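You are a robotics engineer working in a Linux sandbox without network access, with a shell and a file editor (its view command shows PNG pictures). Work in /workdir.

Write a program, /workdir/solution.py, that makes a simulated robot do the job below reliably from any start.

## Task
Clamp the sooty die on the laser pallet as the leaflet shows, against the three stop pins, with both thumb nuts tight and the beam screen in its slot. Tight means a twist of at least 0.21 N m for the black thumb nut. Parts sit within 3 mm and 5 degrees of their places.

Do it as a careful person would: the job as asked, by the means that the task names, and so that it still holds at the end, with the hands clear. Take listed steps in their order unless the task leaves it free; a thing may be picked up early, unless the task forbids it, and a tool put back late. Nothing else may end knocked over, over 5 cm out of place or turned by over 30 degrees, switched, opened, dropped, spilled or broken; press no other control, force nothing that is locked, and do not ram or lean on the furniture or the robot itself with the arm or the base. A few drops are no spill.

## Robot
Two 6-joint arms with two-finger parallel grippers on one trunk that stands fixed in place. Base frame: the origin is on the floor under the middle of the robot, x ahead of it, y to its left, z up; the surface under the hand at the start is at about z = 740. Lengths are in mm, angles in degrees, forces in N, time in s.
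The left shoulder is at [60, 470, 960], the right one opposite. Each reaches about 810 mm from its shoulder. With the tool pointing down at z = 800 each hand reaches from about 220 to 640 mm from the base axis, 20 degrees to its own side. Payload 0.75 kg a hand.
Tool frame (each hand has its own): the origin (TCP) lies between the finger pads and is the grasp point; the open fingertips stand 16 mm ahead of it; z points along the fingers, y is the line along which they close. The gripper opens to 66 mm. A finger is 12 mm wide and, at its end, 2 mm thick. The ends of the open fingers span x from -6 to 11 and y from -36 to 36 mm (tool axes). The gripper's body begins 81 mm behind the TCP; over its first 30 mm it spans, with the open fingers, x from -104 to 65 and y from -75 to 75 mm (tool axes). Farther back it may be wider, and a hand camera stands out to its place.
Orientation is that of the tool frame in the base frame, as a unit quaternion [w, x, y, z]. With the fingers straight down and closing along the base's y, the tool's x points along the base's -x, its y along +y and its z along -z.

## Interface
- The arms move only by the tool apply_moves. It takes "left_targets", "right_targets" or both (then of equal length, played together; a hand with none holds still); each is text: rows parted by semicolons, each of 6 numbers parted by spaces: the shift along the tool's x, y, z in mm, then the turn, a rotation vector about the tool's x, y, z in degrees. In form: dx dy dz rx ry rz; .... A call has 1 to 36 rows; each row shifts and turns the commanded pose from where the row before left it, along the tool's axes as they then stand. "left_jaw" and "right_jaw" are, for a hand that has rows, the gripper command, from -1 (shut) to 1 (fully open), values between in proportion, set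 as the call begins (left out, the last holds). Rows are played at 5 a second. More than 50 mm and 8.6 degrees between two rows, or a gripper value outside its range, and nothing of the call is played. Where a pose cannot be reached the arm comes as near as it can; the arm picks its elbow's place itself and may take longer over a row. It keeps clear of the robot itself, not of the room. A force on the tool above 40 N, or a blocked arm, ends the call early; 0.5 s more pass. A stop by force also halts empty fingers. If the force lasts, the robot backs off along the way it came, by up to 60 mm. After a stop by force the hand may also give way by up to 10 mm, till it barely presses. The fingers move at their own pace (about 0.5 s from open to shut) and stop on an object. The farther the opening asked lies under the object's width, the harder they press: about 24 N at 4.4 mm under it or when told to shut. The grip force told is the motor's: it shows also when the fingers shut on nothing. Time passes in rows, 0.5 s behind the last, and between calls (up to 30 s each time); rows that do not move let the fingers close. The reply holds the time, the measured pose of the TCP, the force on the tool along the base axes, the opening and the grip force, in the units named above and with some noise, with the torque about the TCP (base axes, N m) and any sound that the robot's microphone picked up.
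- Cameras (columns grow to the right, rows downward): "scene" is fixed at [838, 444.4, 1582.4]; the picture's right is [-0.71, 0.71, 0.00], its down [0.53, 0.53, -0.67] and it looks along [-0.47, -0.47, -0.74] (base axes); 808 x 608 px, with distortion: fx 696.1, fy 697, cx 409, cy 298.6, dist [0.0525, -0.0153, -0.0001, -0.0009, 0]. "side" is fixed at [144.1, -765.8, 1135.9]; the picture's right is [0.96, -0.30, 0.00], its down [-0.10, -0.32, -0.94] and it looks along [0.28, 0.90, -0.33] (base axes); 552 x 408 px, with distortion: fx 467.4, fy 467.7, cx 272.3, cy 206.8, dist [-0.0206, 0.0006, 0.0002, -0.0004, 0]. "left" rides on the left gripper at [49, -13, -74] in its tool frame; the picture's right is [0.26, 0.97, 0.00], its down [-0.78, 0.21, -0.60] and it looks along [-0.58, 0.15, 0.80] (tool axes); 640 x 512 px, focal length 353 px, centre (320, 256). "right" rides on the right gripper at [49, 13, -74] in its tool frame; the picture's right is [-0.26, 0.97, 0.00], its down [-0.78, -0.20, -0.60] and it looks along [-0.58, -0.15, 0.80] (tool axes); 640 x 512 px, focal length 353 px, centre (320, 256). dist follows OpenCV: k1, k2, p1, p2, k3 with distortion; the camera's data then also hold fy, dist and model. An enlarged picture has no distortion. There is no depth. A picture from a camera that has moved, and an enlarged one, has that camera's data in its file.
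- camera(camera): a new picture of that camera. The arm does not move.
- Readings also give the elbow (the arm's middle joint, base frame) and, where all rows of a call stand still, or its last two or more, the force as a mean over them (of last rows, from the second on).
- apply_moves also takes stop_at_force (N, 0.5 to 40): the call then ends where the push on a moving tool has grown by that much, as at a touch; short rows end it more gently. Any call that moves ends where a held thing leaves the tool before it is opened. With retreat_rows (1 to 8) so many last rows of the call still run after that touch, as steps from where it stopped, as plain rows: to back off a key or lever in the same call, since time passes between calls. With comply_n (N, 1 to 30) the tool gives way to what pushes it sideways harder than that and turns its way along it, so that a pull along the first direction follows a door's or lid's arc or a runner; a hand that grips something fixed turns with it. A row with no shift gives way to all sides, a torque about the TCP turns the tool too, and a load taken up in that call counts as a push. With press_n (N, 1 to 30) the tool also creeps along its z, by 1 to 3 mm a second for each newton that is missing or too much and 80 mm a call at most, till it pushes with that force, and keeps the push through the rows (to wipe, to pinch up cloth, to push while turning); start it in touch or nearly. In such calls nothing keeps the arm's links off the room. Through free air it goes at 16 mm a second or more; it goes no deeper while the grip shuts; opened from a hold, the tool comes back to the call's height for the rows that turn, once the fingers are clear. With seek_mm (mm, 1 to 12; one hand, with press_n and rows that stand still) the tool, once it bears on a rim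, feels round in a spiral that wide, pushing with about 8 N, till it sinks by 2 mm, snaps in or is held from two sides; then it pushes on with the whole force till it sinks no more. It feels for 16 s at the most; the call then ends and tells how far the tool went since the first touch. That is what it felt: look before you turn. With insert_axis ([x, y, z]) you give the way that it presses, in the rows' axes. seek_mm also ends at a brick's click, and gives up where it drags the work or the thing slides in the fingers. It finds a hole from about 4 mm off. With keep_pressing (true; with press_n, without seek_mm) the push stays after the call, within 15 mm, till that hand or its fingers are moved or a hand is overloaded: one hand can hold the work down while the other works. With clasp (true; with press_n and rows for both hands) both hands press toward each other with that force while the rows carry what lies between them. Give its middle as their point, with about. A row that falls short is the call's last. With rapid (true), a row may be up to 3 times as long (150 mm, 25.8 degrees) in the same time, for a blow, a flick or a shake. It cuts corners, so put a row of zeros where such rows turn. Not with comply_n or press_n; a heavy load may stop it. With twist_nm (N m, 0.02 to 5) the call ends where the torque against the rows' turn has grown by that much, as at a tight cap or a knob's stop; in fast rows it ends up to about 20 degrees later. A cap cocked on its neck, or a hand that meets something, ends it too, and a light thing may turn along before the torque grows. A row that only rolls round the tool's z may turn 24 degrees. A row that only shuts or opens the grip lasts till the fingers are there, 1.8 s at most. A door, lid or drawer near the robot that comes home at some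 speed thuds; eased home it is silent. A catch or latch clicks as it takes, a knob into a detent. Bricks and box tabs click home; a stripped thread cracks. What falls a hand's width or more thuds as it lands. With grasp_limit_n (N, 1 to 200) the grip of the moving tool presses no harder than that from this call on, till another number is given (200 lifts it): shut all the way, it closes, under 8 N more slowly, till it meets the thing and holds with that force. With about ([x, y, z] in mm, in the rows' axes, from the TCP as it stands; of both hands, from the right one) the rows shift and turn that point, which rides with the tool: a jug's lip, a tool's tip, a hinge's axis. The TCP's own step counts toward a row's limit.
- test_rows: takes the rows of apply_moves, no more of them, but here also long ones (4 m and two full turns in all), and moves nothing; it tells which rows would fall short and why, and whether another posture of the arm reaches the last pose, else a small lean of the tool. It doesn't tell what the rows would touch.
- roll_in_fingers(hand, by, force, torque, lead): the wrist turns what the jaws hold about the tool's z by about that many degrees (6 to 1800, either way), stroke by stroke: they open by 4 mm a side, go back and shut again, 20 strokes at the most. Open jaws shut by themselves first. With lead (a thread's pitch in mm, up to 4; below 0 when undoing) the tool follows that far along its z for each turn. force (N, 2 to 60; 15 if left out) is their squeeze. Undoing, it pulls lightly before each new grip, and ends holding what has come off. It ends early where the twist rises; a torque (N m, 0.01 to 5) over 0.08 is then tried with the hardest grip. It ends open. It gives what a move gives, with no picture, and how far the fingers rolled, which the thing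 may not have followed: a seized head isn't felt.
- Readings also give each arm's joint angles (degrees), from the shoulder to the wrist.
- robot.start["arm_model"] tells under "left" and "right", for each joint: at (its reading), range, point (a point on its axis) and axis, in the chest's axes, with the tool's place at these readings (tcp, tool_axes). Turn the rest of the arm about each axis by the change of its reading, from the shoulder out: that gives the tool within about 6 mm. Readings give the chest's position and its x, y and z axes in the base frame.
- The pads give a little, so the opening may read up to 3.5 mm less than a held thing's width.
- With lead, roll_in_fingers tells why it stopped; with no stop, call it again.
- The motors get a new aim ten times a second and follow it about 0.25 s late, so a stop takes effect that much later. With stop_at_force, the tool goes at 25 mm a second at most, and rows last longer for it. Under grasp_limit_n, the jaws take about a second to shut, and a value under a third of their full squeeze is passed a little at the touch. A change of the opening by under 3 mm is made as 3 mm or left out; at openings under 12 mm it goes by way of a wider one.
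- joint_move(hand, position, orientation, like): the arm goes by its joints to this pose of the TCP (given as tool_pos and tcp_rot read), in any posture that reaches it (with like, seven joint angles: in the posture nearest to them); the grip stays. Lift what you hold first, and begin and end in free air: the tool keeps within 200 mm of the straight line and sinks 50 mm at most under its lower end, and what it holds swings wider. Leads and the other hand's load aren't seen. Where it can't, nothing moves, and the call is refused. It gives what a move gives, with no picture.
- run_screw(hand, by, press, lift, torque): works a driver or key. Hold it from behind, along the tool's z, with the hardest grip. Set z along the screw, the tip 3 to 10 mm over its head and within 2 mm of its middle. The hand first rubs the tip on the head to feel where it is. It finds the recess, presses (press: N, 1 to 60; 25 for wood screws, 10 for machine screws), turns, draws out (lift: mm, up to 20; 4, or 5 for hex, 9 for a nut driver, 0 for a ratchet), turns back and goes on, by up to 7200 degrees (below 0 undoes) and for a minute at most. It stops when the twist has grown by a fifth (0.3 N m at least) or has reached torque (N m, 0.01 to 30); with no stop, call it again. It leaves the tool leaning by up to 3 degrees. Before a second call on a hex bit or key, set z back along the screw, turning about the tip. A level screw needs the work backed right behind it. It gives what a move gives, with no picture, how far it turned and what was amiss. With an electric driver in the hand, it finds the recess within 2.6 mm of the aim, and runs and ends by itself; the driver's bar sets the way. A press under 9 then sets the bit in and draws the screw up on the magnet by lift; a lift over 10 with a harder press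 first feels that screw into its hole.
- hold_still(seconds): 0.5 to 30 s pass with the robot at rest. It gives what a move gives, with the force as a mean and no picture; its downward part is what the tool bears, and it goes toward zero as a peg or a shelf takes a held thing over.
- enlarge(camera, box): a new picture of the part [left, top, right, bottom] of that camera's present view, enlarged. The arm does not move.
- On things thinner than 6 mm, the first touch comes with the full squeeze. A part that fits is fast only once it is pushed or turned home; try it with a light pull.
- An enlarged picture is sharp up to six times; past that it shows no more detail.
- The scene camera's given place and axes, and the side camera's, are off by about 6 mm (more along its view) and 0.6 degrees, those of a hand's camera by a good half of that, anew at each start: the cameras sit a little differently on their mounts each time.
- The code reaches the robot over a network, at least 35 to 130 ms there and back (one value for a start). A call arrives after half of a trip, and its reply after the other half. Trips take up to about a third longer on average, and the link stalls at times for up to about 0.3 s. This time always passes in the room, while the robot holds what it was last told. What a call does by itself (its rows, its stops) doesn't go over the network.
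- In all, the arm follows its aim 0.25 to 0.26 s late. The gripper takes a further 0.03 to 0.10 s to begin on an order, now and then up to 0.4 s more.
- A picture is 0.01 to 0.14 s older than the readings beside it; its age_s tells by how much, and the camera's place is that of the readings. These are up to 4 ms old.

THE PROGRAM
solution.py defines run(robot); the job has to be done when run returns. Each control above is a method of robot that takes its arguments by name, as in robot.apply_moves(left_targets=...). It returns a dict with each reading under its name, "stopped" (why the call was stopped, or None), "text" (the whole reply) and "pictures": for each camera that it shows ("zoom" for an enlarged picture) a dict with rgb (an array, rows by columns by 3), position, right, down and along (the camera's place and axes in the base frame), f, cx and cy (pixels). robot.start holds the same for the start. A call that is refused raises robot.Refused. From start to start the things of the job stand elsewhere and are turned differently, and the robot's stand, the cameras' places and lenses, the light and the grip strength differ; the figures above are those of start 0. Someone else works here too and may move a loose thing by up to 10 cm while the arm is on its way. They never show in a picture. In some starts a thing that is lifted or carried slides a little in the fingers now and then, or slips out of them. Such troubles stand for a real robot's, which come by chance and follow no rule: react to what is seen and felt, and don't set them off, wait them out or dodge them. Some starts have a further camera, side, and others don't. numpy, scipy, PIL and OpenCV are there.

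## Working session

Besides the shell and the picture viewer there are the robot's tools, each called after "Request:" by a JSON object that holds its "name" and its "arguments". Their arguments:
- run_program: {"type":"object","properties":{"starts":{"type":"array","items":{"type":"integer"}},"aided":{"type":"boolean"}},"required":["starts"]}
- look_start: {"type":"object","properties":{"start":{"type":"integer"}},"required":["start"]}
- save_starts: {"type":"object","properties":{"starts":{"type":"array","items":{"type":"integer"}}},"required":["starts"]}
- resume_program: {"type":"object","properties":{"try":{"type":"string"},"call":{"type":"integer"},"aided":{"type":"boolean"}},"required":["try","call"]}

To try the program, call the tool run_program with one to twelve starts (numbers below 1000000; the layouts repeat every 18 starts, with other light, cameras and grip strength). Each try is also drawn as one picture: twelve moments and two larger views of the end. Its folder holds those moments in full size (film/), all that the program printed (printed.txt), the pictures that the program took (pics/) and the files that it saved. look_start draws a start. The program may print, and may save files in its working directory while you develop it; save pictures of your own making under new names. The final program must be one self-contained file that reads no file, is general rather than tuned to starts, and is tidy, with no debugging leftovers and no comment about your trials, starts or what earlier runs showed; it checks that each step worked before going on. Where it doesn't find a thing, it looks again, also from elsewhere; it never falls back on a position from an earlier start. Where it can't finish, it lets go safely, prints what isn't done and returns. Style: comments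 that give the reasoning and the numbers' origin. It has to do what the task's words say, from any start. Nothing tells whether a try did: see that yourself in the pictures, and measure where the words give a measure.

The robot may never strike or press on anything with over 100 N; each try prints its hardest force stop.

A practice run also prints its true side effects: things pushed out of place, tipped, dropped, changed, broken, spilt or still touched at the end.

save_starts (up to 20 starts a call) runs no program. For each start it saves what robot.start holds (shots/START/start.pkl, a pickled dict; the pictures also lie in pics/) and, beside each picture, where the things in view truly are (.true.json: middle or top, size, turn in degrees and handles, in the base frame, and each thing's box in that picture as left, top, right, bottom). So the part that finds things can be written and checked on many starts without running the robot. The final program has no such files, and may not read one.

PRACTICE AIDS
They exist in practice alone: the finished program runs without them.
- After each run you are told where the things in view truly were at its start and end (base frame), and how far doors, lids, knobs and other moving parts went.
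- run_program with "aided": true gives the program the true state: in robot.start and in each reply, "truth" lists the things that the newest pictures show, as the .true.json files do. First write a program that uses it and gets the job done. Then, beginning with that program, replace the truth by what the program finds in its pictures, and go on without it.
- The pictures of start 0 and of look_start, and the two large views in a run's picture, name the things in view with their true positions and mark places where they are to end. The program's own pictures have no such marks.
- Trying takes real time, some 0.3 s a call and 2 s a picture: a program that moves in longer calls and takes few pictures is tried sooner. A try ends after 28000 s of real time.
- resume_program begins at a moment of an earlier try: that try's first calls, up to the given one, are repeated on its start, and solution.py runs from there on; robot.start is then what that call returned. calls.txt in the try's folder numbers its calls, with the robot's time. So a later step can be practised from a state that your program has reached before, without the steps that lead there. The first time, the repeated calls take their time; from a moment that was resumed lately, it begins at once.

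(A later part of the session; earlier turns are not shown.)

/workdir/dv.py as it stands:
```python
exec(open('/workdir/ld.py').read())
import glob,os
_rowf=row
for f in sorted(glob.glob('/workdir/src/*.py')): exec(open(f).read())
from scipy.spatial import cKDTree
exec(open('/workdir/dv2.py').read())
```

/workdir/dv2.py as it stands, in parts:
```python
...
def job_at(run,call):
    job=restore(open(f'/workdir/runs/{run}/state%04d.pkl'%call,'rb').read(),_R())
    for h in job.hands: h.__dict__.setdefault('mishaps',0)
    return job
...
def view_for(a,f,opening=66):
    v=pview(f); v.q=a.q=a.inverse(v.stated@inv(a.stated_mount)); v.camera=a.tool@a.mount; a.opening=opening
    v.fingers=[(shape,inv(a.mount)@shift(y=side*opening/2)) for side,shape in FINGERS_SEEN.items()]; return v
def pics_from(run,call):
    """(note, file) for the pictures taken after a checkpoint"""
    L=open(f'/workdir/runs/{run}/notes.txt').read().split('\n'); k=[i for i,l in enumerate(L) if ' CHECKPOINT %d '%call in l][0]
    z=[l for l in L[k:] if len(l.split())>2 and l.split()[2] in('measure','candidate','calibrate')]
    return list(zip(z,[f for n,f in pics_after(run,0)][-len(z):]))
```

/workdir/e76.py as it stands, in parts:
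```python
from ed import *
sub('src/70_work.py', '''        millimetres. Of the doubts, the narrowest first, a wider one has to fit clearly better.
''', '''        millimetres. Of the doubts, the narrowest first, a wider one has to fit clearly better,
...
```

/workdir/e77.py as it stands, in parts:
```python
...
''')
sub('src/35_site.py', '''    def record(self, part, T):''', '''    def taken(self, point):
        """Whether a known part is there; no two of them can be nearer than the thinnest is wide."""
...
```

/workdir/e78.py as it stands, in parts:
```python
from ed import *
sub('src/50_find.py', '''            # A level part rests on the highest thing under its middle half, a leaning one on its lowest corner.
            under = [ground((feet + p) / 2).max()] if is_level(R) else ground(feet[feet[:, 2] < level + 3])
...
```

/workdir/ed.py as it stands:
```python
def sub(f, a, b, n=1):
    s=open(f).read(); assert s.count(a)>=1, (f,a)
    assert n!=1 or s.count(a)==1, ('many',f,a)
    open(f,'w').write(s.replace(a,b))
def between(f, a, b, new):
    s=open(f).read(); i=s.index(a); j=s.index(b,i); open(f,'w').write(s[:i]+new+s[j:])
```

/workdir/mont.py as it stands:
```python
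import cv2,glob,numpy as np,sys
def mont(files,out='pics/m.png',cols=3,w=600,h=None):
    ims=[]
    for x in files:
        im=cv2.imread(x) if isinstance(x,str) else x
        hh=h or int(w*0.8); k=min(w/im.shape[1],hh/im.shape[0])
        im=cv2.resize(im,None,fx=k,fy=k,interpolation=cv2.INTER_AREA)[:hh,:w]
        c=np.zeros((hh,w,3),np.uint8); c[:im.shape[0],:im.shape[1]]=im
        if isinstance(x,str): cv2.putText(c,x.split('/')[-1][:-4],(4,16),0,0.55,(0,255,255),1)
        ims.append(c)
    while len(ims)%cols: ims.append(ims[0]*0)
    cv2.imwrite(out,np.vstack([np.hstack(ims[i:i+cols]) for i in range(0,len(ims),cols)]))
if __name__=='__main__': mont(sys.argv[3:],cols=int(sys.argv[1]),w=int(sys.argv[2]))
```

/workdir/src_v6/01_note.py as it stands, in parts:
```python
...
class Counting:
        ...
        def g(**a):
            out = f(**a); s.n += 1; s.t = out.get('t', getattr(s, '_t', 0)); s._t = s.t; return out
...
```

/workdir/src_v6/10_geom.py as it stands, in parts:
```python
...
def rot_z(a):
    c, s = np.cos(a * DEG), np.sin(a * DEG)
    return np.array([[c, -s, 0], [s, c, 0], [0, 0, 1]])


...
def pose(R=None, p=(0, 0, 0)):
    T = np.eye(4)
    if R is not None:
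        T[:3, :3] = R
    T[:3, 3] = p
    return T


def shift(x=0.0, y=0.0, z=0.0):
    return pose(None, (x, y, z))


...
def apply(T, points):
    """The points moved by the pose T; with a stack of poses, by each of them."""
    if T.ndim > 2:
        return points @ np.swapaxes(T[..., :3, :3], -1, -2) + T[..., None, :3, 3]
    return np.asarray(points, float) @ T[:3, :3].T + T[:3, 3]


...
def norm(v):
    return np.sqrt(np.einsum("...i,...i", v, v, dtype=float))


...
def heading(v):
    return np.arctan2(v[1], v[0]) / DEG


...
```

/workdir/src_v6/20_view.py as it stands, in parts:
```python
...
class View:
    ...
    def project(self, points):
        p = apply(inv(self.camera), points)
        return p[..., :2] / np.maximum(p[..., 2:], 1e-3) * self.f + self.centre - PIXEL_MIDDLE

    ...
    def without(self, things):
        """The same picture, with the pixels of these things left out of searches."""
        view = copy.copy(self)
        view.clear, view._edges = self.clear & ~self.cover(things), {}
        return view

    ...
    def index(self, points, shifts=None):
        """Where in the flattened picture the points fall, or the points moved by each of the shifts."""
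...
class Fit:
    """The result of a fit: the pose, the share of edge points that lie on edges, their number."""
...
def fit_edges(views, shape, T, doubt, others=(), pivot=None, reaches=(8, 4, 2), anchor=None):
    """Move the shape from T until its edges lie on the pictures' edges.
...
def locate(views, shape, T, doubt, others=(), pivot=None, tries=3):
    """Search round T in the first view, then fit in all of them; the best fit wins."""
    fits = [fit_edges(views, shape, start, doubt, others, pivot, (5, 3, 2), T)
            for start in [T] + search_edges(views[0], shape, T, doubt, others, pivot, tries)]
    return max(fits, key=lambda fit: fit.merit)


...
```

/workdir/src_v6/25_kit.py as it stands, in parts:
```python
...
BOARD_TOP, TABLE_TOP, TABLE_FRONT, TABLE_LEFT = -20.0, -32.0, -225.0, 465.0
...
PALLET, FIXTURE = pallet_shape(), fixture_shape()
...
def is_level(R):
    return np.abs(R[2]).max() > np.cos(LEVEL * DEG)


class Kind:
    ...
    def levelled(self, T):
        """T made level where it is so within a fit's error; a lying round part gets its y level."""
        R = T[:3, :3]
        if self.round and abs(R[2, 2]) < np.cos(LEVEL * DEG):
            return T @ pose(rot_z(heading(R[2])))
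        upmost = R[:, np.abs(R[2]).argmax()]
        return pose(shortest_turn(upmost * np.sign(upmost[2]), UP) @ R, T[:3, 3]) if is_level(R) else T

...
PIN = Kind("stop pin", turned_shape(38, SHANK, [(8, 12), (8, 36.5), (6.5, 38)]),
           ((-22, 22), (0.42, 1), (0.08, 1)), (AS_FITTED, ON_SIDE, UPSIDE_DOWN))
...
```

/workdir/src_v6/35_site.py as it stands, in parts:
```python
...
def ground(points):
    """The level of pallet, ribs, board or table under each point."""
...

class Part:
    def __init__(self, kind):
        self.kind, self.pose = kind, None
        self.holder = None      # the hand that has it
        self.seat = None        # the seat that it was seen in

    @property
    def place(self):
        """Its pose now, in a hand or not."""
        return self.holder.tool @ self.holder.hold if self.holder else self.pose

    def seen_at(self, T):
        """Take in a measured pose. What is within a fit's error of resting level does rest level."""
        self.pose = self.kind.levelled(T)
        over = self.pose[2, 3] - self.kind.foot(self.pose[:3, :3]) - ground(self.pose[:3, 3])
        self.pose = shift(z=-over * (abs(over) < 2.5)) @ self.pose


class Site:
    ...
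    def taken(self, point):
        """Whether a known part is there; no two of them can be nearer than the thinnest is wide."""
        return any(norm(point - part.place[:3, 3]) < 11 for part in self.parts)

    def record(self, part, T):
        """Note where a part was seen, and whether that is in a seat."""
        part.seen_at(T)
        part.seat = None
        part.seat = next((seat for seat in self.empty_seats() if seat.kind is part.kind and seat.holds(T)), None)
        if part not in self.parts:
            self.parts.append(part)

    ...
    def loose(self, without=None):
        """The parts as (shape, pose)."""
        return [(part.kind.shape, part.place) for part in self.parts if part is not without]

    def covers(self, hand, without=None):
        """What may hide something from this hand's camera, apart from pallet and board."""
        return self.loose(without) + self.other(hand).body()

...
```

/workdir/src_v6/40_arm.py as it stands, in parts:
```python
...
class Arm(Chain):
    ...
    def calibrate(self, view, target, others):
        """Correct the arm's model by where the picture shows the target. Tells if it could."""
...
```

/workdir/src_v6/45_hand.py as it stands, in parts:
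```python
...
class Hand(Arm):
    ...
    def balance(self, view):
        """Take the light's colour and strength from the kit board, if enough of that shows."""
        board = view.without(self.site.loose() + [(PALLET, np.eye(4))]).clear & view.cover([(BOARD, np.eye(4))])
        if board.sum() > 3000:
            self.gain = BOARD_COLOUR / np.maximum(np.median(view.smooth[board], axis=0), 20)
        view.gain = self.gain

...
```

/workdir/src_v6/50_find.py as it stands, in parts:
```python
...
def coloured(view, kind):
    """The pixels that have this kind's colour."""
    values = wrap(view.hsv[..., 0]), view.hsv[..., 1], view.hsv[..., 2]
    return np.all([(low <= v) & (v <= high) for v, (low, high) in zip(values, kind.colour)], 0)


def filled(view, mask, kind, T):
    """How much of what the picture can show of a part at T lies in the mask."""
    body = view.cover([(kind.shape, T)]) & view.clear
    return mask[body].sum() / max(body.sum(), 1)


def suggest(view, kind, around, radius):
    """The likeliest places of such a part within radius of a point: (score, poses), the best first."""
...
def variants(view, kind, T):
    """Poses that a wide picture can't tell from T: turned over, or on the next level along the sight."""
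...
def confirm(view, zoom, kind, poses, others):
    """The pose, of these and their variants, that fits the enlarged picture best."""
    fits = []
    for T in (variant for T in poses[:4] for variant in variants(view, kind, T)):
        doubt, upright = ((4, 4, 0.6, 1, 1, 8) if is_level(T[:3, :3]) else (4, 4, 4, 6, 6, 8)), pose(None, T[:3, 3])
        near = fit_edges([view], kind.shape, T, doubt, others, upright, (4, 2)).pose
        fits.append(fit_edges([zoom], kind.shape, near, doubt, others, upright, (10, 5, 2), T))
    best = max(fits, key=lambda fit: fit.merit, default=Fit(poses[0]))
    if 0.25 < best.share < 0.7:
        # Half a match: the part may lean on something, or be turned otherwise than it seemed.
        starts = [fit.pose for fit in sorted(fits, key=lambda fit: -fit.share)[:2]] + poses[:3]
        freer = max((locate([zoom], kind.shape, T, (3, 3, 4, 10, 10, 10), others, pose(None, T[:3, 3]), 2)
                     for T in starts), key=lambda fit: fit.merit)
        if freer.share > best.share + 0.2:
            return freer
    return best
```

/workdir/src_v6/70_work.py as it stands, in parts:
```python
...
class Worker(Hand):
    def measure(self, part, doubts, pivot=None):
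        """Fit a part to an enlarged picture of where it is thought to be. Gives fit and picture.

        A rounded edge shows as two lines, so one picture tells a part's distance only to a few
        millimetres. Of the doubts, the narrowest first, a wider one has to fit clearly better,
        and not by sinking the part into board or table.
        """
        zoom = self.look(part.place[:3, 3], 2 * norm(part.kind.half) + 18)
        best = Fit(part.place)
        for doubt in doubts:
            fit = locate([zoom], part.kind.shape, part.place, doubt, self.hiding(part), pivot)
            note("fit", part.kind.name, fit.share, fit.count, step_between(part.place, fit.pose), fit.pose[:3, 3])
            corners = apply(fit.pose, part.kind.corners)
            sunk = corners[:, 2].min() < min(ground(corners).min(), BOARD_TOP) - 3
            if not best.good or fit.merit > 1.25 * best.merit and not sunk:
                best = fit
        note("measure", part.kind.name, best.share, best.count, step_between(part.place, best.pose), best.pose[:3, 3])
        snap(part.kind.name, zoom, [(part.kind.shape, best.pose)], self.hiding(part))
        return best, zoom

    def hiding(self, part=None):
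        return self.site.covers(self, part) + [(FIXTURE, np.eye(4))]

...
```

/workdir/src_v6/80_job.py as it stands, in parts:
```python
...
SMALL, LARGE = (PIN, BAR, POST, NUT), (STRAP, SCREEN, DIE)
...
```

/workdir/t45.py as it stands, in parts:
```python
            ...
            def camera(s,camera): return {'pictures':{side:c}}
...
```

```bash
cd /workdir; cat dv2.py ld.py | head -80; ls runs/021_start56 | head -20; ls runs/021_start56/pics | head -60; ls *.py; head -50 runs/021_start56/calls.txt | cut -c1-150
```

```text
def mkview(e):
    p=dict(e['c']); p['rgb']=e['rgb']; return View(p)
def draw(view,items,others=(),k=1,im=None):
    if im is None: im=cv2.resize(view.rgb[:,:,::-1],None,fx=k,fy=k,interpolation=cv2.INTER_CUBIC).copy()
    for sh,T in items:
        pts,n=visible_edges(view,sh,T,others)
        if not len(pts): continue
        px=view.project(pts); o,_=edge_peaks(view,px,n,3); good=np.abs(o).min(1)<1
        for u,g in zip(px,good): cv2.circle(im,tuple(np.rint((u+.5)*k-.5).astype(int).tolist()),1 if k>1 else 0,(0,255,0) if g else (255,0,255),-1)
    return im
def bundle(factory,params,free,obs,iters=3,doubt=(3,3,3,2,2,2),reaches=(4,2,2),prior=1.0,R=3,gate=1.5):
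    """obs: list of [views, T, others]; refines params and poses"""
    params=dict(params)
    for it in range(iters):
        sh=factory(**params); shs=[factory(**{**params,k:params[k]+0.02}) for k in free]
        H=np.eye(len(free))/prior**2; g=np.zeros(len(free)); rs=[]
        for o in obs:
            views,T,others=o[:3]; dbt=o[3] if len(o)>3 else doubt
            f=fit_edges(views,sh,T,dbt,others,reaches=reaches); o[1]=T=f.pose; A=[];B=[];r=[]
            for v in views:
                pts,n=visible_edges(v,sh,T,others)
                if len(pts)<5: continue
                px=v.project(pts); off,st=edge_peaks(v,px,n,R); k=np.abs(off).argmin(1); off=off[np.arange(len(k)),k]; ok=np.abs(off)<gate
                pts,n,px,off=pts[ok],n[ok],px[ok],off[ok]
                if len(pts)<5: continue
                eye=apply(inv(T),v.camera[:3,3]); loc=apply(inv(T),pts); cols=[]
                for s2 in shs:
                    p2,_=s2.outline(eye); dd,j=cKDTree(p2).query(loc); cols.append(((v.project(apply(T,p2[j]))-px)*n).sum(1)/0.02*(dd<0.06))
                A.append(np.einsum('ni,nij->nj',n,pixel_jacobian(v,pts,T))); B.append(np.array(cols).T); r.append(off)
            if not A: continue
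            A,B,r=np.vstack(A),np.vstack(B),np.concatenate(r); w=1/np.sqrt(1+(r/(gate/4))**2)/np.sqrt(8)/.5; rs.append(r)
            A,B,r=A*w[:,None],B*w[:,None],r*w; Hi=np.linalg.inv(A.T@A+np.diag(np.array(dbt,float)**-2))
            H+=B.T@B-B.T@A@Hi@A.T@B; g+=B.T@r-B.T@A@Hi@A.T@r
        d=np.linalg.solve(H,g)
        for k,x in zip(free,d): params[k]+=x
        r=np.concatenate(rs)
    print('rms %.3f n %d'%(r.std(),len(r)),{k:round(float(params[k]),2) for k in free})
    print('sd',np.sqrt(np.diag(np.linalg.inv(H))).round(2))
    return params
MN={'left':pose(rot_vec([-31.06,-24.0,72.35]),[49,-13,-74]),'right':pose(rot_vec([-25.72,-33.28,100.83]),[49,13,-74])}
import json
def pview(path):
    c=json.load(open(path+'.json')); c['rgb']=cv2.imread(path+'.png')[:,:,::-1].copy(); return View(c)
import pickle
KN={'stop pin':PIN,'rest bar':BAR,'heel post':POST,'sooty die':DIE,'strap clamp':STRAP,'black thumb nut':NUT,'beam screen':SCREEN}
def survey(s):
    d=pickle.load(open(f'/workdir/runs/013_start{s}/survey.pkl','rb'))
    for e in d['log']:
        v=View(dict(rgb=cv2.imdecode(e['jpg'],1),f=e['f'],cx=e['centre'][0],cy=e['centre'][1],right=[1,0,0],down=[0,1,0],along=[0,0,1],position=[0,0,0]),e['camera'])
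        v.fingers=list(zip(FINGERS.values(),e['fingers'])); e['view']=v
    return d
SS=[2,4,7,8,11,12,13,15,16,17,18,23]
def note(*a): pass
class _R:
    start={}; Refused=Exception
def job_at(run,call):
    job=restore(open(f'/workdir/runs/{run}/state%04d.pkl'%call,'rb').read(),_R())
    for h in job.hands: h.__dict__.setdefault('mishaps',0)
    return job
def pics_after(run,c,end=10**9):
    return [(n,f) for n,f in sorted((int(os.path.basename(f).split('_')[0]),f[:-4]) for f in glob.glob(f'/workdir/runs/{run}/pics/*.png')) if c<n<end]
def view_for(a,f,opening=66):
    v=pview(f); v.q=a.q=a.inverse(v.stated@inv(a.stated_mount)); v.camera=a.tool@a.mount; a.opening=opening
    v.fingers=[(shape,inv(a.mount)@shift(y=side*opening/2)) for side,shape in FINGERS_SEEN.items()]; return v
def pics_from(run,call):
    """(note, file) for the pictures taken after a checkpoint"""
    L=open(f'/workdir/runs/{run}/notes.txt').read().split('\n'); k=[i for i,l in enumerate(L) if ' CHECKPOINT %d '%call in l][0]
    z=[l for l in L[k:] if len(l.split())>2 and l.split()[2] in('measure','candidate','calibrate')]
    return list(zip(z,[f for n,f in pics_after(run,0)][-len(z):]))
exec(open('/workdir/exp/base.py').read())
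from mont import mont
np.set_printoptions(precision=2,suppress=True,linewidth=200)
def load(d):
    L=pickle.load(open(f'/workdir/runs/{d}/log.pkl','rb'))
    for e in L:
        if 'jpg' in e:
            e['rgb']=cv2.imdecode(e['jpg'],1); c=list(e['cams'].values())[0]; e['c']=c
            e['C']=pose(np.array([c['right'],c['down'],c['along']]).T,c['position'])
    return L
calls.txt
film
film.png
notes.txt
pics
printed.txt
s001_wide.jpg
s002_cand.jpg
s003_cand.jpg
s004_cand.jpg
s005_cand.jpg
s006_wide.jpg
s007_cand.jpg
s008_cand.jpg
s009_cand.jpg
s010_cand.jpg
s011_wide.jpg
s012_cand.jpg
s013_cand.jpg
s014_cand.jpg
000_left.json
000_left.png
000_right.json
000_right.png
000_scene.json
000_scene.png
000_side.json
000_side.png
009_zoom.json
009_zoom.png
011_left.json
011_left.png
014_left.json
014_left.png
017_left.json
017_left.png
020_left.json
020_left.png
023_left.json
023_left.png
030_zoom.json
030_zoom.png
032_right.json
032_right.png
035_right.json
035_right.png
038_right.json
038_right.png
041_right.json
041_right.png
044_right.json
044_right.png
050_left.json
050_left.png
051_zoom.json
051_zoom.png
052_zoom.json
052_zoom.png
053_zoom.json
053_zoom.png
054_zoom.json
054_zoom.png
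057_left.json
057_left.png
058_zoom.json
058_zoom.png
060_zoom.json
060_zoom.png
061_zoom.json
061_zoom.png
062_zoom.json
062_zoom.png
065_left.json
065_left.png
066_zoom.json
066_zoom.png
067_zoom.json
067_zoom.png
068_zoom.json
068_zoom.png
dd.py
dn.py
dn2.py
dv.py
dv2.py
e70.py
e71.py
e72.py
e73.py
e74.py
e75.py
e76.py
e77.py
e78.py
ed.py
ld.py
lint.py
mkres.py
mont.py
nuts.py
plot.py
sh.py
solution.py
st.py
t1.py
t10.py
t11.py
t12.py
t13.py
t14.py
t15.py
t16.py
t17.py
t18.py
t19.py
t2.py
t20.py
t21.py
t22.py
t23.py
t24.py
t25.py
t26.py
t27.py
t28.py
t3.py
t30.py
t31.py
t32.py
t33.py
t34.py
t4.py
t40.py
t41.py
t42.py
t43.py
t44.py
t45.py
t46.py
t47.py
t48.py
t49.py
t5.py
t50.py
t51.py
t52.py
t53.py
t54.py
t55.py
t56.py
t6.py
t60.py
t61.py
t62.py
t63.py
t64.py
t65.py
t66.py
t67.py
t68.py
t7.py
t8.py
t9.py
1 3.7 s apply_moves
2 4.5 s joint_move
3 8.1 s apply_moves
4 8.8 s joint_move
5 13.2 s apply_moves
6 14.3 s apply_moves
7 14.4 s enlarge
8 16.0 s apply_moves
9 16.1 s camera
10 23.2 s apply_moves
11 23.3 s camera
12 28.8 s apply_moves
13 28.9 s camera
14 36.4 s apply_moves
15 36.5 s camera
16 41.6 s apply_moves
17 41.7 s camera
18 46.5 s apply_moves
19 47.3 s joint_move
20 51.8 s apply_moves
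21 53.0 s apply_moves
22 53.0 s enlarge
23 54.6 s apply_moves
24 54.6 s camera
25 61.4 s apply_moves
26 61.5 s camera
27 67.1 s apply_moves
28 67.2 s camera
29 75.3 s apply_moves
30 75.3 s camera
31 80.7 s apply_moves
32 80.8 s camera
33 87.9 s apply_moves
34 88.6 s joint_move
35 93.3 s apply_moves
36 93.4 s camera
37 94.4 s enlarge
38 94.8 s enlarge
39 97.0 s enlarge
40 98.4 s enlarge
41 103.5 s apply_moves
42 103.6 s camera
43 104.1 s enlarge
44 105.4 s enlarge
45 108.5 s enlarge
46 109.8 s enlarge
47 113.8 s apply_moves
48 113.8 s camera
49 114.6 s enlarge
50 115.3 s enlarge
```

```bash
cd /workdir; cat t68.py | head -50; cat ed.py; cat lint.py | head -60; ls runs/021_start56/state*
```

```text
exec(open('dv.py').read())
run='020_start56'; job=job_at(run,32); h=job.hands[0]; site=job.site
P=pics_from(run,32)
for k,(n,f) in enumerate(P[:22]): print(k,n[:110],f[-12:])
wide=[f for n,f in P if 'calibrate left' in n][2]
v=view_for(h,wide); h.calibrate(v,FIXTURE,[]); h.balance(v)
G=suggest(v.without([(PALLET,np.eye(4))]),PIN,np.array([-50,330,-15.]),170)[:5]
z=view_for(h,[f for n,f in P if 'candidate stop pin' in n][0])
for s,poses in G:
    if norm(poses[0][:2,3]-(80,269))<25:
        fit=confirm(v,z,PIN,poses,h.hiding()); print(round(s,2),poses[0][:3,3],fit.share,fit.count,fit.pose[:3,3],fit.pose[:3,2],filled(v,coloured(v,PIN),PIN,fit.pose))
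def sub(f, a, b, n=1):
    s=open(f).read(); assert s.count(a)>=1, (f,a)
    assert n!=1 or s.count(a)==1, ('many',f,a)
    open(f,'w').write(s.replace(a,b))
def between(f, a, b, new):
    s=open(f).read(); i=s.index(a); j=s.index(b,i); open(f,'w').write(s[:i]+new+s[j:])
import ast,builtins,sys,symtable
src=open('solution.py').read(); ns={}; exec(compile(src,'s','exec'),ns)
def walk(t):
    for s in t.get_symbols():
        if s.is_global() and s.is_referenced() and s.get_name() not in ns and not hasattr(builtins,s.get_name()): print('undefined',s.get_name(),'in',t.get_name())
    for c in t.get_children(): walk(c)
walk(symtable.symtable(src,'s','exec'))
tree=ast.parse(src)
defs={n.name for n in ast.walk(tree) if isinstance(n,(ast.FunctionDef,ast.ClassDef))}
stores={n.attr for n in ast.walk(tree) if isinstance(n,ast.Attribute) and isinstance(n.ctx,ast.Store)}|{n.id for n in ast.walk(tree) if isinstance(n,ast.Name) and isinstance(n.ctx,ast.Store)}
loads={n.attr for n in ast.walk(tree) if isinstance(n,ast.Attribute) and isinstance(n.ctx,ast.Load)}
import numpy as np,cv2,itertools
from scipy.spatial.transform import Rotation
known=set(dir(np))|set(dir(np.ndarray))|set(dir(cv2))|set(dir(list))|set(dir(dict))|set(dir(str))|set(dir(Rotation))|set(dir(itertools))|set(dir(np.linalg))
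print('attrs?',sorted(loads-defs-stores-known))
names={n.id for n in ast.walk(tree) if isinstance(n,ast.Name) and isinstance(n.ctx,ast.Load)}|loads
print('unused',sorted((defs|{k for k in ns if k.isupper()})-names))
print('long',[i+1 for i,l in enumerate(src.split('\n')) if len(l)>120])
runs/021_start56/state0032.pkl
runs/021_start56/state0100.pkl
runs/021_start56/state0135.pkl
runs/021_start56/state0181.pkl
runs/021_start56/state0218.pkl
runs/021_start56/state0298.pkl
runs/021_start56/state0328.pkl
runs/021_start56/state0363.pkl
runs/021_start56/state0422.pkl
runs/021_start56/state0466.pkl
runs/021_start56/state0505.pkl
runs/021_start56/state0540.pkl
runs/021_start56/state0574.pkl
runs/021_start56/state0801.pkl
runs/021_start56/state1100.pkl
runs/021_start56/state1130.pkl
runs/021_start56/state1155.pkl
```

```bash
cd /workdir; cp -r src src_v6b; cat > t70.py <<'EOF'
exec(open('dv.py').read())
import sys,re
old_confirm=confirm
def rested_fits(view, zoom, kind, poses, others):
    fits = []
    for T in (variant for T in poses for variant in variants(view, kind, T)):
        doubt, upright = ((4, 4, 0.6, 1, 1, 8) if is_level(T[:3, :3]) else (4, 4, 4, 6, 6, 8)), pose(None, T[:3, 3])
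        near = fit_edges([view], kind.shape, T, doubt, others, upright, (4, 2)).pose
        fits.append(fit_edges([zoom], kind.shape, near, doubt, others, upright, (10, 5, 2), T))
    return fits
def show(tag,f): return '%s %.2f %3d %s %s'%(tag,f.share,f.count,f.pose[:3,3].round(1),f.pose[:3,2].round(2))
for run in sys.argv[1:]:
    run=os.path.basename(run)
    c=int(sorted(glob.glob(f'runs/{run}/state*'))[0][-8:-4]); job=job_at(run,c); site=job.site
    L=open(f'runs/{run}/notes.txt').read().split('\n'); k=[i for i,l in enumerate(L) if ' CHECKPOINT %d '%c in l][0]
    P=pics_from(run,c); looks=[l for l in L[k:] if ' LOOK ' in l]; li=0
    for n,f in P:
        w=n.split()
        if w[2]=='measure': break
        if w[2]=='calibrate':
            if li>=len(looks): break
            h=job.hands[w[3]=='right']; v=view_for(h,f); h.calibrate(v,FIXTURE,site.covers(h)); h.balance(v)
            spot=[float(x) for x in re.findall(r'-?\d+\.?\d*',looks[li].split('LOOK')[1])[:2]]; li+=1; G={}
        else:
            kind=[x for x in SMALL+LARGE if x.name in n][0]; z=view_for(h,f)
            if kind not in G: G[kind]=suggest(v.without(site.loose()+site.leaflet+[(PALLET,np.eye(4))]),kind,np.r_[spot,-15.],170)[:5]
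            if not G[kind]: continue
            s,poses=min(G[kind],key=lambda g:norm(z.project(g[1][0][:3,3])-z.size/2))
            if norm(z.project(poses[0][:3,3])-z.size/2)>80: continue
            fits=rested_fits(v,z,kind,poses[:4],h.hiding()); best=max(fits,key=lambda f:f.merit,default=Fit(poses[0])); fit=best
            if 0.25<best.share<0.7:
                starts=[f.pose for f in sorted(fits,key=lambda f:-f.share)[:2]]+poses[:3]
                freer=max((locate([z],kind.shape,T,(3,3,4,10,10,10),h.hiding(),pose(None,T[:3,3]),2) for T in starts),key=lambda f:f.merit)
                again=max(rested_fits(v,z,kind,[kind.levelled(freer.pose)],h.hiding()),key=lambda f:f.merit,default=Fit(poses[0]))
                fit=freer if freer.share>best.share+0.2 else best
                if max(best.share,freer.share,again.share)>0.5: print(run,kind.name,'|',show('best',best),'|',show('free',freer),'|',show('again',again),flush=True)
            if fit.good and fit.count>100 and filled(v,coloured(v,kind),kind,fit.pose)>0.25 and not site.taken(fit.pose[:3,3]): site.record(Part(kind),fit.pose)
EOF
(timeout 550 python t70.py runs/021_start* > o1.txt 2>&1 &) ; timeout 550 python t70.py runs/020_start* > o2.txt 2>&1; sleep 5; cat o1.txt o2.txt
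```

```text
021_start56 stop pin | best 0.57 190 [ 80.5 269.3  -2. ] [ 0.01 -0.   -1.  ] | free 0.54 162 [ 82.1 268.7  -3.5] [ 0. -0. -1.] | again 0.33  97 [ 92.9 264.9 -12.9] [-0.02  0.01 -1.  ]
021_start60 stop pin | best 0.49  44 [ 83.8 299.3 -12.1] [ 0.99 -0.16  0.  ] | free 0.52  39 [ 85.8 299.6 -13.2] [ 0.99 -0.12  0.06] | again 0.56  44 [ 86.7 299.4 -13.8] [ 0.99 -0.13  0.08]
021_start61 rest bar | best 0.54 126 [-30.4 340.7 -22. ] [-0.03  0.01  1.  ] | free 0.67 194 [-31.9 351.9 -20.9] [0.11 0.04 0.99] | again 0.77 221 [-29.9 352.9 -23. ] [0.07 0.03 1.  ]
021_start63 stop pin | best 0.62  15 [ 58.  165.7 -12. ] [ 0.95 -0.31  0.  ] | free 0.71  17 [ 57.7 165.4 -12.2] [ 0.95 -0.3   0.04] | again 0.00   0 [ 56.8 165.7 -11.4] [-0.95  0.3  -0.04]
021_start63 stop pin | best 0.30  78 [ 82.2 225.1 -12.9] [-0.01 -0.    1.  ] | free 0.95 341 [ 71.2 232.7  -1.1] [-0. -0.  1.] | again 0.94 339 [ 71.  232.9  -0.8] [-0. -0.  1.]
021_start65 stop pin | best 0.48 138 [ 73.8 294.8  -1.5] [ 0.03 -0.01  1.  ] | free 0.84 245 [ 88.6 291.1 -12.5] [-0.01  0.    1.  ] | again 0.48 136 [ 73.8 294.8  -1.5] [ 0.03 -0.01  1.  ]
021_start65 thumb nut | best 0.33 169 [-177.5  -45.1  -17.4] [ 1.   -0.05  0.02] | free 0.84 380 [-173.5  -45.9  -17.6] [-1.    0.05  0.  ] | again 0.84 379 [-173.6  -45.8  -17.5] [-1.    0.05  0.  ]
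021_start66 stop pin | best 0.30  89 [ 49.6 282.4  -0.8] [ 0.01  0.   -1.  ] | free 0.54 174 [ 39.9 284.7   8. ] [ 0.01 -0.   -1.  ] | again 0.29  87 [ 49.6 282.4  -0.8] [ 0.01  0.   -1.  ]
021_start66 rest bar | best 0.45 131 [-90.6 335.3 -14.6] [0.24 0.25 0.94] | free 0.92 255 [-87.8 333.9 -16.3] [-0.01  0.39  0.92] | again 0.92 252 [-87.8 333.9 -16.2] [-0.01  0.39  0.92]
021_start71 rest bar | best 0.64 134 [-66.7 287.  -10.7] [ 0.03 -0.01  1.  ] | free 0.80 169 [-66.8 287.2 -11.4] [0.09 0.01 1.  ] | again 0.75 159 [-67.1 287.2 -11. ] [ 0.08 -0.03  1.  ]
021_start71 rest bar | best 0.68 194 [ 78.7 369.9 -22.4] [-0.   -0.01  1.  ] | free 0.93 263 [ 79.3 369.9 -23.8] [-0.03 -0.    1.  ] | again 0.71 202 [ 78.6 369.9 -22.2] [-0.   -0.01  1.  ]
021_start74 stop pin | best 0.55 185 [ 80.9 269.3  -2. ] [ 0.01 -0.   -1.  ] | free 0.54 166 [ 82.5 268.7  -3.4] [ 0. -0. -1.] | again 0.32  93 [ 93.1 265.1 -12.7] [-0.03  0.02 -1.  ]
021_start74 stop pin | best 0.43 122 [ 66.6 273.9  -1.5] [ 0.03 -0.    1.  ] | free 0.93 216 [ 80.9 269.2 -12.6] [-0.  0.  1.] | again 0.44 125 [ 66.6 273.9  -1.5] [ 0.03 -0.    1.  ]
021_start82 rest bar | best 0.50 119 [-86.9 313.   -9.9] [ 0.13 -0.34  0.93] | free 0.75 173 [-85.6 311.9 -11.6] [0.08 0.05 1.  ] | again 0.82 170 [-80.6 315.  -19.2] [ 0.02 -0.05  1.  ]
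021_start82 stop pin | best 0.45 142 [ 72.6 279.8  -1.4] [ 0.03 -0.    1.  ] | free 0.93 247 [ 88.2 277.2 -12.9] [-0.01  0.    1.  ] | again 0.45 141 [ 72.7 279.8  -1.5] [ 0.03 -0.    1.  ]
020_start47 stop pin | best 0.46  16 [100.6 287.4 -24.1] [ 0.96 -0.28  0.  ] | free 0.51  19 [101.2 287.7 -25.8] [ 0.97 -0.25 -0.01] | again 0.44  15 [100.2 288.2 -23.9] [ 0.97 -0.24 -0.01]
020_start51 rest bar | best 0.67 194 [-57.5 337.2 -22.7] [0.01 0.01 1.  ] | free 0.78 224 [-55.3 338.6 -26.2] [-0.    0.02  1.  ] | again 0.68 195 [-57.5 337.2 -22.7] [0.01 0.01 1.  ]
020_start52 rest bar | best 0.57 164 [ 77.7 359.8 -22.4] [-0.    0.01  1.  ] | free 0.77 223 [ 82.4 360.4 -26.9] [0.   0.03 1.  ] | again 0.59 169 [ 77.8 359.8 -22.5] [-0.    0.01  1.  ]
020_start53 rest bar | best 0.68 195 [ 78.7 369.9 -22.5] [-0.   -0.01  1.  ] | free 0.84 239 [ 79.7 369.9 -24.3] [-0.   -0.02  1.  ] | again 0.68 195 [ 78.6 369.9 -22.5] [-0.   -0.01  1.  ]
020_start53 stop pin | best 0.42 134 [ 77.2 213.2 -13. ] [-0.03  0.02  1.  ] | free 0.90 322 [ 69.5 216.9  -1.6] [ 0. -0.  1.] | again 0.90 323 [ 69.3 217.   -1.2] [ 0. -0.  1.]
020_start55 rest bar | best 0.58 122 [-102.1  298.1  -10. ] [0.02 0.01 1.  ] | free 0.76 162 [-101.8  297.8  -11.5] [0.09 0.05 0.99] | again 0.72 161 [-101.9  297.8  -11.3] [0.1  0.05 0.99]
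020_start56 stop pin | best 0.56 187 [ 80.5 269.3  -2. ] [ 0.01 -0.   -1.  ] | free 0.55 166 [ 82.  268.7  -3.3] [ 0. -0. -1.] | again 0.33  96 [ 93.  264.8 -12.8] [-0.01  0.01 -1.  ]
020_start64 stop pin | best 0.50 144 [ 72.6 279.8  -1.3] [ 0.03 -0.    1.  ] | free 0.94 252 [ 88.  277.1 -12.7] [-0.01  0.    1.  ] | again 0.48 137 [ 73.1 280.6  -1.5] [ 0.03 -0.01  1.  ]
```

```bash
cd /workdir; python - <<'EOF'
s=open('t70.py').read()
s=s.replace("if max(best.share,freer.share,again.share)>0.5: print(","if kind is PIN and freer.share>.5:\n                    print([T[:3,3].round(1) for T in poses[:4]]);print([(T[:3,3].round(1),T[2,2].round(1)) for T in variants(v,kind,kind.levelled(freer.pose))]); [print(show('  f',f)) for f in fits]\n                if max(best.share,freer.share,again.share)>0.5: print(")
open('t71.py','w').write(s)
EOF
python t71.py runs/021_start74 runs/021_start82
```

```text
[array([103.5, 261.5, -24. ]), array([ 93.6, 264. , -24. ]), array([ 90.5, 266.3, -13. ])]
[(array([ 93.9, 264.6, -13. ]), np.float64(-1.0)), (array([ 93.9, 264.6, -13. ]), np.float64(1.0))]
  f 0.28  70 [102.7 262.  -23.8] [-0.95  0.31  0.  ]
  f 0.18  53 [ 99.1 262.8 -24.1] [ 0.91 -0.41 -0.  ]
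  f 0.27  91 [ 83.8 268.3 -11.9] [ 0.95 -0.32 -0.01]
  f 0.19  55 [ 98.5 262.8 -23.8] [ 0.92 -0.4  -0.  ]
  f 0.11  33 [ 77.3 270.4 -12. ] [-0.98  0.2  -0.02]
  f 0.23  43 [ 92.1 265.5 -24. ] [-0.96  0.29  0.  ]
  f 0.55 185 [ 80.9 269.3  -2. ] [ 0.01 -0.   -1.  ]
  f 0.24  69 [ 92.5 265.1 -12.3] [-0.03  0.02 -1.  ]
  f 0.17  51 [ 77.6 270.5  -1.7] [ 0.02 -0.    1.  ]
  f 0.04  11 [ 92.6 265.1 -12.7] [ 0.01 -0.    1.  ]
021_start74 stop pin | best 0.55 185 [ 80.9 269.3  -2. ] [ 0.01 -0.   -1.  ] | free 0.54 166 [ 82.5 268.7  -3.4] [ 0. -0. -1.] | again 0.32  93 [ 93.1 265.1 -12.7] [-0.03  0.02 -1.  ]
[array([ 67.5, 273.6,  -1. ])]
[(array([ 67.8, 274. ,  -1. ]), np.float64(1.0)), (array([ 81.4, 269. , -13. ]), np.float64(1.0)), (array([ 67.8, 274. ,  -1. ]), np.float64(-1.0)), (array([ 81.4, 269. , -13. ]), np.float64(-1.0))]
  f 0.43 122 [ 66.6 273.9  -1.5] [ 0.03 -0.    1.  ]
  f 0.95  40 [ 81.3 269.1 -13. ] [ 0. -0.  1.]
  f 0.16  56 [ 67.2 274.8  -1. ] [ 0.    0.01 -1.  ]
  f 0.00   0 [ 81.1 268.6 -13. ] [ 0. -0. -1.]
021_start74 stop pin | best 0.43 122 [ 66.6 273.9  -1.5] [ 0.03 -0.    1.  ] | free 0.93 216 [ 80.9 269.2 -12.6] [-0.  0.  1.] | again 0.44 125 [ 66.6 273.9  -1.5] [ 0.03 -0.    1.  ]
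021_start82 rest bar | best 0.50 119 [-86.9 313.   -9.9] [ 0.13 -0.34  0.93] | free 0.75 173 [-85.6 311.9 -11.6] [0.08 0.05 1.  ] | again 0.82 170 [-80.6 315.  -19.2] [ 0.02 -0.05  1.  ]
[array([ 70.2, 279.2,  -1. ]), array([ 74.1, 281.9,  -1. ])]
[(array([ 74., 280.,  -1.]), np.float64(1.0)), (array([ 88.3, 277.1, -13. ]), np.float64(1.0)), (array([ 74., 280.,  -1.]), np.float64(-1.0)), (array([ 88.3, 277.1, -13. ]), np.float64(-1.0))]
  f 0.45 142 [ 72.6 279.8  -1.4] [ 0.03 -0.    1.  ]
  f 0.00   0 [ 88.2 277.2 -12.9] [-0. -0.  1.]
  f 0.15  51 [ 69.8 280.2  -1. ] [-0.01 -0.01 -1.  ]
  f 0.38  42 [ 86.4 277.5 -13.4] [ 0. -0. -1.]
  f 0.15  50 [ 73.2 279.7  -1. ] [-0.   -0.01 -1.  ]
  f 0.37  43 [ 86.  277.6 -13.5] [ 0.01 -0.   -1.  ]
  f 0.45 140 [ 72.7 279.8  -1.5] [ 0.03 -0.    1.  ]
  f 0.00   0 [ 88.4 276.9 -13. ] [-0.  0.  1.]
021_start82 stop pin | best 0.45 142 [ 72.6 279.8  -1.4] [ 0.03 -0.    1.  ] | free 0.93 247 [ 88.2 277.2 -12.9] [-0.01  0.    1.  ] | again 0.45 141 [ 72.7 279.8  -1.5] [ 0.03 -0.    1.  ]
```

```bash
cd /workdir; python - <<'EOF'
s=open('t70.py').read()
s=s.replace("again=max(rested_fits(v,z,kind,[kind.levelled(freer.pose)],h.hiding()),key=lambda f:f.merit,default=Fit(poses[0]))",
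"x,y,_=best.pose[:3,3]; S=pose(rot_z(heading(best.pose[:3,0])),(x,y,ground(best.pose[:3,3])+kind.half[2])); again=locate([z],kind.shape,S,(3,3,4,10,10,10),h.hiding(),pose(None,S[:3,3]),2); tight=locate([z],kind.shape,S,(4,4,.6,1,1,8),h.hiding(),pose(None,S[:3,3]),2)")
s=s.replace("show('again',again),flush","show('again',again),show('tight',tight),flush").replace("max(best.share,freer.share,again.share)>0.5","max(best.share,freer.share,again.share,tight.share)>0.5")
open('t72.py','w').write(s)
EOF
(timeout 550 python t72.py runs/021_start* > o1.txt 2>&1 &) ; timeout 550 python t72.py runs/020_start* > o2.txt 2>&1; sleep 8; cat o1.txt o2.txt
```

```text
021_start56 stop pin | best 0.57 190 [ 80.5 269.3  -2. ] [ 0.01 -0.   -1.  ] | free 0.54 162 [ 82.1 268.7  -3.5] [ 0. -0. -1.] | again 0.96 223 [ 82.  268.7 -13.8] [-0.  0.  1.] tight 0.95 220 [ 81.5 268.9 -13.4] [-0.  0.  1.]
021_start60 stop pin | best 0.49  44 [ 83.8 299.3 -12.1] [ 0.99 -0.16  0.  ] | free 0.52  39 [ 85.8 299.6 -13.2] [ 0.99 -0.12  0.06] | again 0.00   0 [ 83.8 299.3 -13. ] [0. 0. 1.] tight 0.00   0 [ 83.8 299.3 -13. ] [0. 0. 1.]
021_start61 rest bar | best 0.54 126 [-30.4 340.7 -22. ] [-0.03  0.01  1.  ] | free 0.67 194 [-31.9 351.9 -20.9] [0.11 0.04 0.99] | again 0.66 189 [-31.6 352.  -21.4] [0.11 0.05 0.99] tight 0.80 231 [-29.9 352.9 -22.6] [-0.02  0.01  1.  ]
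021_start63 stop pin | best 0.62  15 [ 58.  165.7 -12. ] [ 0.95 -0.31  0.  ] | free 0.71  17 [ 57.7 165.4 -12.2] [ 0.95 -0.3   0.04] | again 0.00   0 [ 50.9 168.  -10.9] [-0.05  0.03  1.  ] tight 0.00   0 [ 39.  172.3  -2.1] [0.01 0.   1.  ]
021_start63 stop pin | best 0.30  78 [ 82.2 225.1 -12.9] [-0.01 -0.    1.  ] | free 0.95 341 [ 71.2 232.7  -1.1] [-0. -0.  1.] | again 0.94 340 [ 71.2 232.7  -1.1] [ 0. -0.  1.] tight 0.46 137 [ 80.1 225.4 -12.8] [-0.03  0.03  1.  ]
021_start65 stop pin | best 0.48 138 [ 73.8 294.8  -1.5] [ 0.03 -0.01  1.  ] | free 0.84 245 [ 88.6 291.1 -12.5] [-0.01  0.    1.  ] | again 0.95 263 [ 89.  291.  -12.8] [-0.  0.  1.] tight 0.42 133 [ 73.6 294.9  -1.4] [ 0.03 -0.01  1.  ]
021_start65 thumb nut | best 0.33 169 [-177.5  -45.1  -17.4] [ 1.   -0.05  0.02] | free 0.84 380 [-173.5  -45.9  -17.6] [-1.    0.05  0.  ] | again 0.23 118 [-175.2  -46.   -19.4] [ 0.37 -0.11  0.92] tight 0.22 127 [-172.3  -49.4  -24.4] [ 0. -0.  1.]
021_start66 stop pin | best 0.30  89 [ 49.6 282.4  -0.8] [ 0.01  0.   -1.  ] | free 0.54 174 [ 39.9 284.7   8. ] [ 0.01 -0.   -1.  ] | again 0.95 232 [ 39.7 284.8  -2.1] [-0.01  0.    1.  ] tight 0.96 280 [ 38.6 285.1  -1.2] [-0. -0.  1.]
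021_start66 rest bar | best 0.45 131 [-90.6 335.3 -14.6] [0.24 0.25 0.94] | free 0.92 255 [-87.8 333.9 -16.3] [-0.01  0.39  0.92] | again 0.44 116 [-86.5 338.1 -20.7] [0.13 0.09 0.99] tight 0.45 108 [-84.7 339.  -21.6] [0. 0. 1.]
021_start71 rest bar | best 0.64 134 [-66.7 287.  -10.7] [ 0.03 -0.01  1.  ] | free 0.80 169 [-66.8 287.2 -11.4] [0.09 0.01 1.  ] | again 0.79 169 [-66.8 287.2 -11.4] [0.09 0.01 1.  ] tight 0.62 130 [-66.5 287.  -10.8] [ 0.02 -0.    1.  ]
021_start71 rest bar | best 0.68 194 [ 78.7 369.9 -22.4] [-0.   -0.01  1.  ] | free 0.93 263 [ 79.3 369.9 -23.8] [-0.03 -0.    1.  ] | again 0.82 235 [ 79.  369.9 -23.6] [ 0.03 -0.02  1.  ] tight 0.82 232 [ 78.6 369.9 -22.5] [-0.03  0.    1.  ]
021_start74 stop pin | best 0.55 185 [ 80.9 269.3  -2. ] [ 0.01 -0.   -1.  ] | free 0.54 166 [ 82.5 268.7  -3.4] [ 0. -0. -1.] | again 0.95 222 [ 82.4 268.8 -13.8] [-0.  0.  1.] tight 0.95 223 [ 81.9 269.  -13.4] [-0.  0.  1.]
021_start74 stop pin | best 0.43 122 [ 66.6 273.9  -1.5] [ 0.03 -0.    1.  ] | free 0.93 216 [ 80.9 269.2 -12.6] [-0.  0.  1.] | again 0.69  93 [ 69.  273.4  -1.5] [-0.05  0.03  1.  ] tight 0.40 126 [ 66.4 274.   -1.4] [ 0.03 -0.    1.  ]
021_start82 rest bar | best 0.50 119 [-86.9 313.   -9.9] [ 0.13 -0.34  0.93] | free 0.75 173 [-85.6 311.9 -11.6] [0.08 0.05 1.  ] | again 0.70 160 [-85.4 312.  -12. ] [ 0.08 -0.01  1.  ] tight 0.58 132 [-85.5 311.9 -10.6] [-0. -0.  1.]
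021_start82 stop pin | best 0.45 142 [ 72.6 279.8  -1.4] [ 0.03 -0.    1.  ] | free 0.93 247 [ 88.2 277.2 -12.9] [-0.01  0.    1.  ] | again 0.93 248 [ 88.2 277.2 -12.9] [-0.01  0.    1.  ] tight 0.45 142 [ 72.6 279.8  -1.4] [ 0.03 -0.    1.  ]
020_start47 stop pin | best 0.46  16 [100.6 287.4 -24.1] [ 0.96 -0.28  0.  ] | free 0.51  19 [101.2 287.7 -25.8] [ 0.97 -0.25 -0.01] | again 0.00   0 [100.6 287.4 -13. ] [0. 0. 1.] tight 0.00   0 [100.6 287.4 -13. ] [0. 0. 1.]
020_start51 rest bar | best 0.67 194 [-57.5 337.2 -22.7] [0.01 0.01 1.  ] | free 0.78 224 [-55.3 338.6 -26.2] [-0.    0.02  1.  ] | again 0.77 222 [-55.3 338.6 -26.2] [-0.    0.02  1.  ] tight 0.66 189 [-57.5 337.2 -22.7] [0.01 0.01 1.  ]
020_start51 heel post | best 0.26  91 [108.5 258.9 -22.7] [ 0.96 -0.26  0.01] | free 0.36 153 [107.5 259.1 -14.9] [-0.96  0.26 -0.11] | again 0.92 381 [ 92.8 263.   -6. ] [ 0.01 -0.    1.  ] tight 0.93 385 [ 92.4 263.1  -5.7] [ 0. -0.  1.]
020_start52 rest bar | best 0.57 164 [ 77.7 359.8 -22.4] [-0.    0.01  1.  ] | free 0.77 223 [ 82.4 360.4 -26.9] [0.   0.03 1.  ] | again 0.77 221 [ 83.1 360.4 -27.5] [-0.    0.03  1.  ] tight 0.66 191 [ 77.3 359.8 -21.9] [0.02 0.01 1.  ]
020_start53 rest bar | best 0.68 195 [ 78.7 369.9 -22.5] [-0.   -0.01  1.  ] | free 0.84 239 [ 79.7 369.9 -24.3] [-0.   -0.02  1.  ] | again 0.84 239 [ 79.7 369.9 -24.4] [-0.   -0.02  1.  ] tight 0.68 194 [ 78.6 370.  -22.4] [-0.   -0.01  1.  ]
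020_start53 stop pin | best 0.42 134 [ 77.2 213.2 -13. ] [-0.03  0.02  1.  ] | free 0.90 322 [ 69.5 216.9  -1.6] [ 0. -0.  1.] | again 0.90 322 [ 69.5 216.9  -1.6] [ 0. -0.  1.] tight 0.48 132 [ 77.2 213.2 -12.9] [-0.03  0.02  1.  ]
020_start55 rest bar | best 0.58 122 [-102.1  298.1  -10. ] [0.02 0.01 1.  ] | free 0.76 162 [-101.8  297.8  -11.5] [0.09 0.05 0.99] | again 0.76 162 [-101.7  297.9  -11.6] [0.09 0.05 0.99] tight 0.64 135 [-101.4  298.1  -11. ] [0.05 0.02 1.  ]
020_start56 stop pin | best 0.56 187 [ 80.5 269.3  -2. ] [ 0.01 -0.   -1.  ] | free 0.55 166 [ 82.  268.7  -3.3] [ 0. -0. -1.] | again 0.95 219 [ 81.9 268.7 -13.7] [-0.  0.  1.] tight 0.95 222 [ 81.5 268.9 -13.4] [-0.  0.  1.]
020_start64 stop pin | best 0.50 144 [ 72.6 279.8  -1.3] [ 0.03 -0.    1.  ] | free 0.94 252 [ 88.  277.1 -12.7] [-0.01  0.    1.  ] | again 0.94 250 [ 88.  277.1 -12.7] [-0.01  0.    1.  ] tight 0.45 141 [ 72.8 279.8  -1.4] [ 0.03 -0.    1.  ]
```

```bash
cd /workdir; python - <<'EOF'
from ed import *
sub('src/35_site.py','''class Part:
''','''def sinking(kind, T):
    """How deep a part at T would reach into board or table. Its rim may well be just off the board."""
    corners = apply(T, kind.corners)
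    return max((np.minimum(ground((corners + T[:3, 3]) / 2), BOARD_TOP) - corners[:, 2]).max(), 0)


class Part:
''')
sub('src/70_work.py','''            corners = apply(fit.pose, part.kind.corners)
            sunk = corners[:, 2].min() < min(ground(corners).min(), BOARD_TOP) - 3
            if not best.good or fit.merit > 1.25 * best.merit and not sunk:
''','''            if not best.good or fit.merit > 1.25 * best.merit and sinking(part.kind, fit.pose) < 3:
''')
between('src/50_find.py','        # Half a match','    return best','''        # Half a match: the part may stand the usual way up after all, lean on something, or be turned otherwise.
        x, y, z = best.pose[:3, 3]
        starts = [pose(rot_z(heading(best.pose[:3, 0])), (x, y, ground(np.array([x, y, z])) + kind.half[2]))]
        starts += [fit.pose for fit in sorted(fits, key=lambda fit: -fit.share)[:2]] + poses[:3]
        freer = max((locate([zoom], kind.shape, T, (3, 3, 4, 10, 10, 10), others, pose(None, T[:3, 3]), 2)
                     for T in starts), key=lambda fit: fit.merit)
        if freer.share > best.share + 0.2:
            # One picture tells distance poorly: what seems sunk into the ground is nearer along the sight.
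            sight = zoom.camera[:3, 3] - freer.pose[:3, 3]
            freer.pose = shift(*sight / sight[2] * sinking(kind, freer.pose)) @ freer.pose
            return freer
''')
sub('src/50_find.py','''        x, y, z = best.pose[:3, 3]
        starts = [pose(rot_z(heading(best.pose[:3, 0])), (x, y, ground(np.array([x, y, z])) + kind.half[2]))]
''','''        middle = best.pose[:3, 3]
        starts = [pose(rot_z(heading(best.pose[:3, 0])), np.r_[middle[:2], ground(middle) + kind.half[2]])]
''')
s=open('t70.py').read()
i=s.index("            fits=rested_fits(v,z"); j=s.index("            if fit.good and")
s=s[:i]+"            fit=confirm(v,z,kind,poses,h.hiding()); o=[float(x) for x in re.findall(r'-?\\d+\\.?\\d*',n.split(kind.name)[1])]\n            if (fit.good or o[1]>.55) and (norm(fit.pose[:3,3]-o[3:6])>1.5 or abs(o[1]-fit.share)>.15): print(run,kind.name,show('new',fit),'| was',o[1:6],flush=True)\n"+s[j:]
open('t73.py','w').write(s)
EOF
(timeout 550 python t73.py runs/021_start* > o1.txt 2>&1 &) ; timeout 550 python t73.py runs/020_start* > o2.txt 2>&1; sleep 8; cat o1.txt o2.txt
```

```text
021_start56 stop pin new 0.96 223 [ 81.  269.1 -13. ] [-0.  0.  1.] | was [0.57, 189.0, 80.47, 269.3, -2.02]
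021_start65 rest bar new 0.78 109 [-105.4  268.9   -1.7] [-0.44  0.03  0.9 ] | was [0.71, 94.0, -117.37, 268.8, -7.23]
021_start66 stop pin new 0.95 232 [ 38.5 285.1  -1. ] [-0.01  0.    1.  ] | was [0.54, 174.0, 39.93, 284.71, 8.06]
021_start66 stop pin new 0.90 114 [ 35.9 286.1  -0.2] [ 0.06 -0.03  1.  ] | was [0.97, 281.0, 38.5, 285.05, -1.19]
021_start66 rest bar new 0.92 255 [-88.8 334.1 -14. ] [-0.01  0.39  0.92] | was [0.92, 254.0, -87.81, 333.96, -16.26]
021_start71 rest bar new 0.93 263 [ 77.7 369.9 -21.2] [-0.03 -0.    1.  ] | was [0.93, 263.0, 79.33, 369.88, -23.81]
021_start74 stop pin new 0.95 222 [ 81.5 269.1 -13. ] [-0.  0.  1.] | was [0.55, 184.0, 80.93, 269.34, -2.05]
021_start82 rest bar new 0.75 173 [-86.4 311.5 -10.3] [0.08 0.05 1.  ] | was [0.83, 167.0, -80.5, 315.2, -19.4]
020_start47 rest bar new 0.71 105 [-106.   268.9   -0.9] [-0.42  0.03  0.91] | was [0.6, 52.0, -129.11, 269.41, -1.95]
020_start47 stop pin new 0.46  16 [100.6 287.4 -24.1] [ 0.96 -0.28  0.  ] | was [0.91, 225.0, 88.88, 291.0, -12.84]
020_start50 stop pin new 0.12  42 [ 14.2 242.4 -11.8] [-1.   -0.06  0.  ] | was [0.96, 299.0, -3.95, 241.08, -1.21]
020_start51 heel post new 0.92 381 [ 92.1 263.2  -5.5] [ 0.01 -0.    1.  ] | was [0.26, 91.0, 108.46, 258.88, -22.68]
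020_start52 rest bar new 0.77 223 [ 76.3 359.7 -21.3] [0.   0.03 1.  ] | was [0.58, 167.0, 77.65, 359.78, -22.41]
020_start52 strap clamp new 0.20  72 [-135.9 -271.9   18.7] [ 1.   -0.    0.01] | was [0.9, 393.0, -113.3, -227.79, -6.85]
020_start56 stop pin new 0.95 219 [ 81.1 269.  -13. ] [-0.  0.  1.] | was [0.56, 187.0, 80.48, 269.26, -1.97]
020_start59 stop pin new 0.18  56 [ 25.7 235.9 -11.9] [-0.89  0.46 -0.  ] | was [0.95, 327.0, 6.75, 249.27, -0.62]
```

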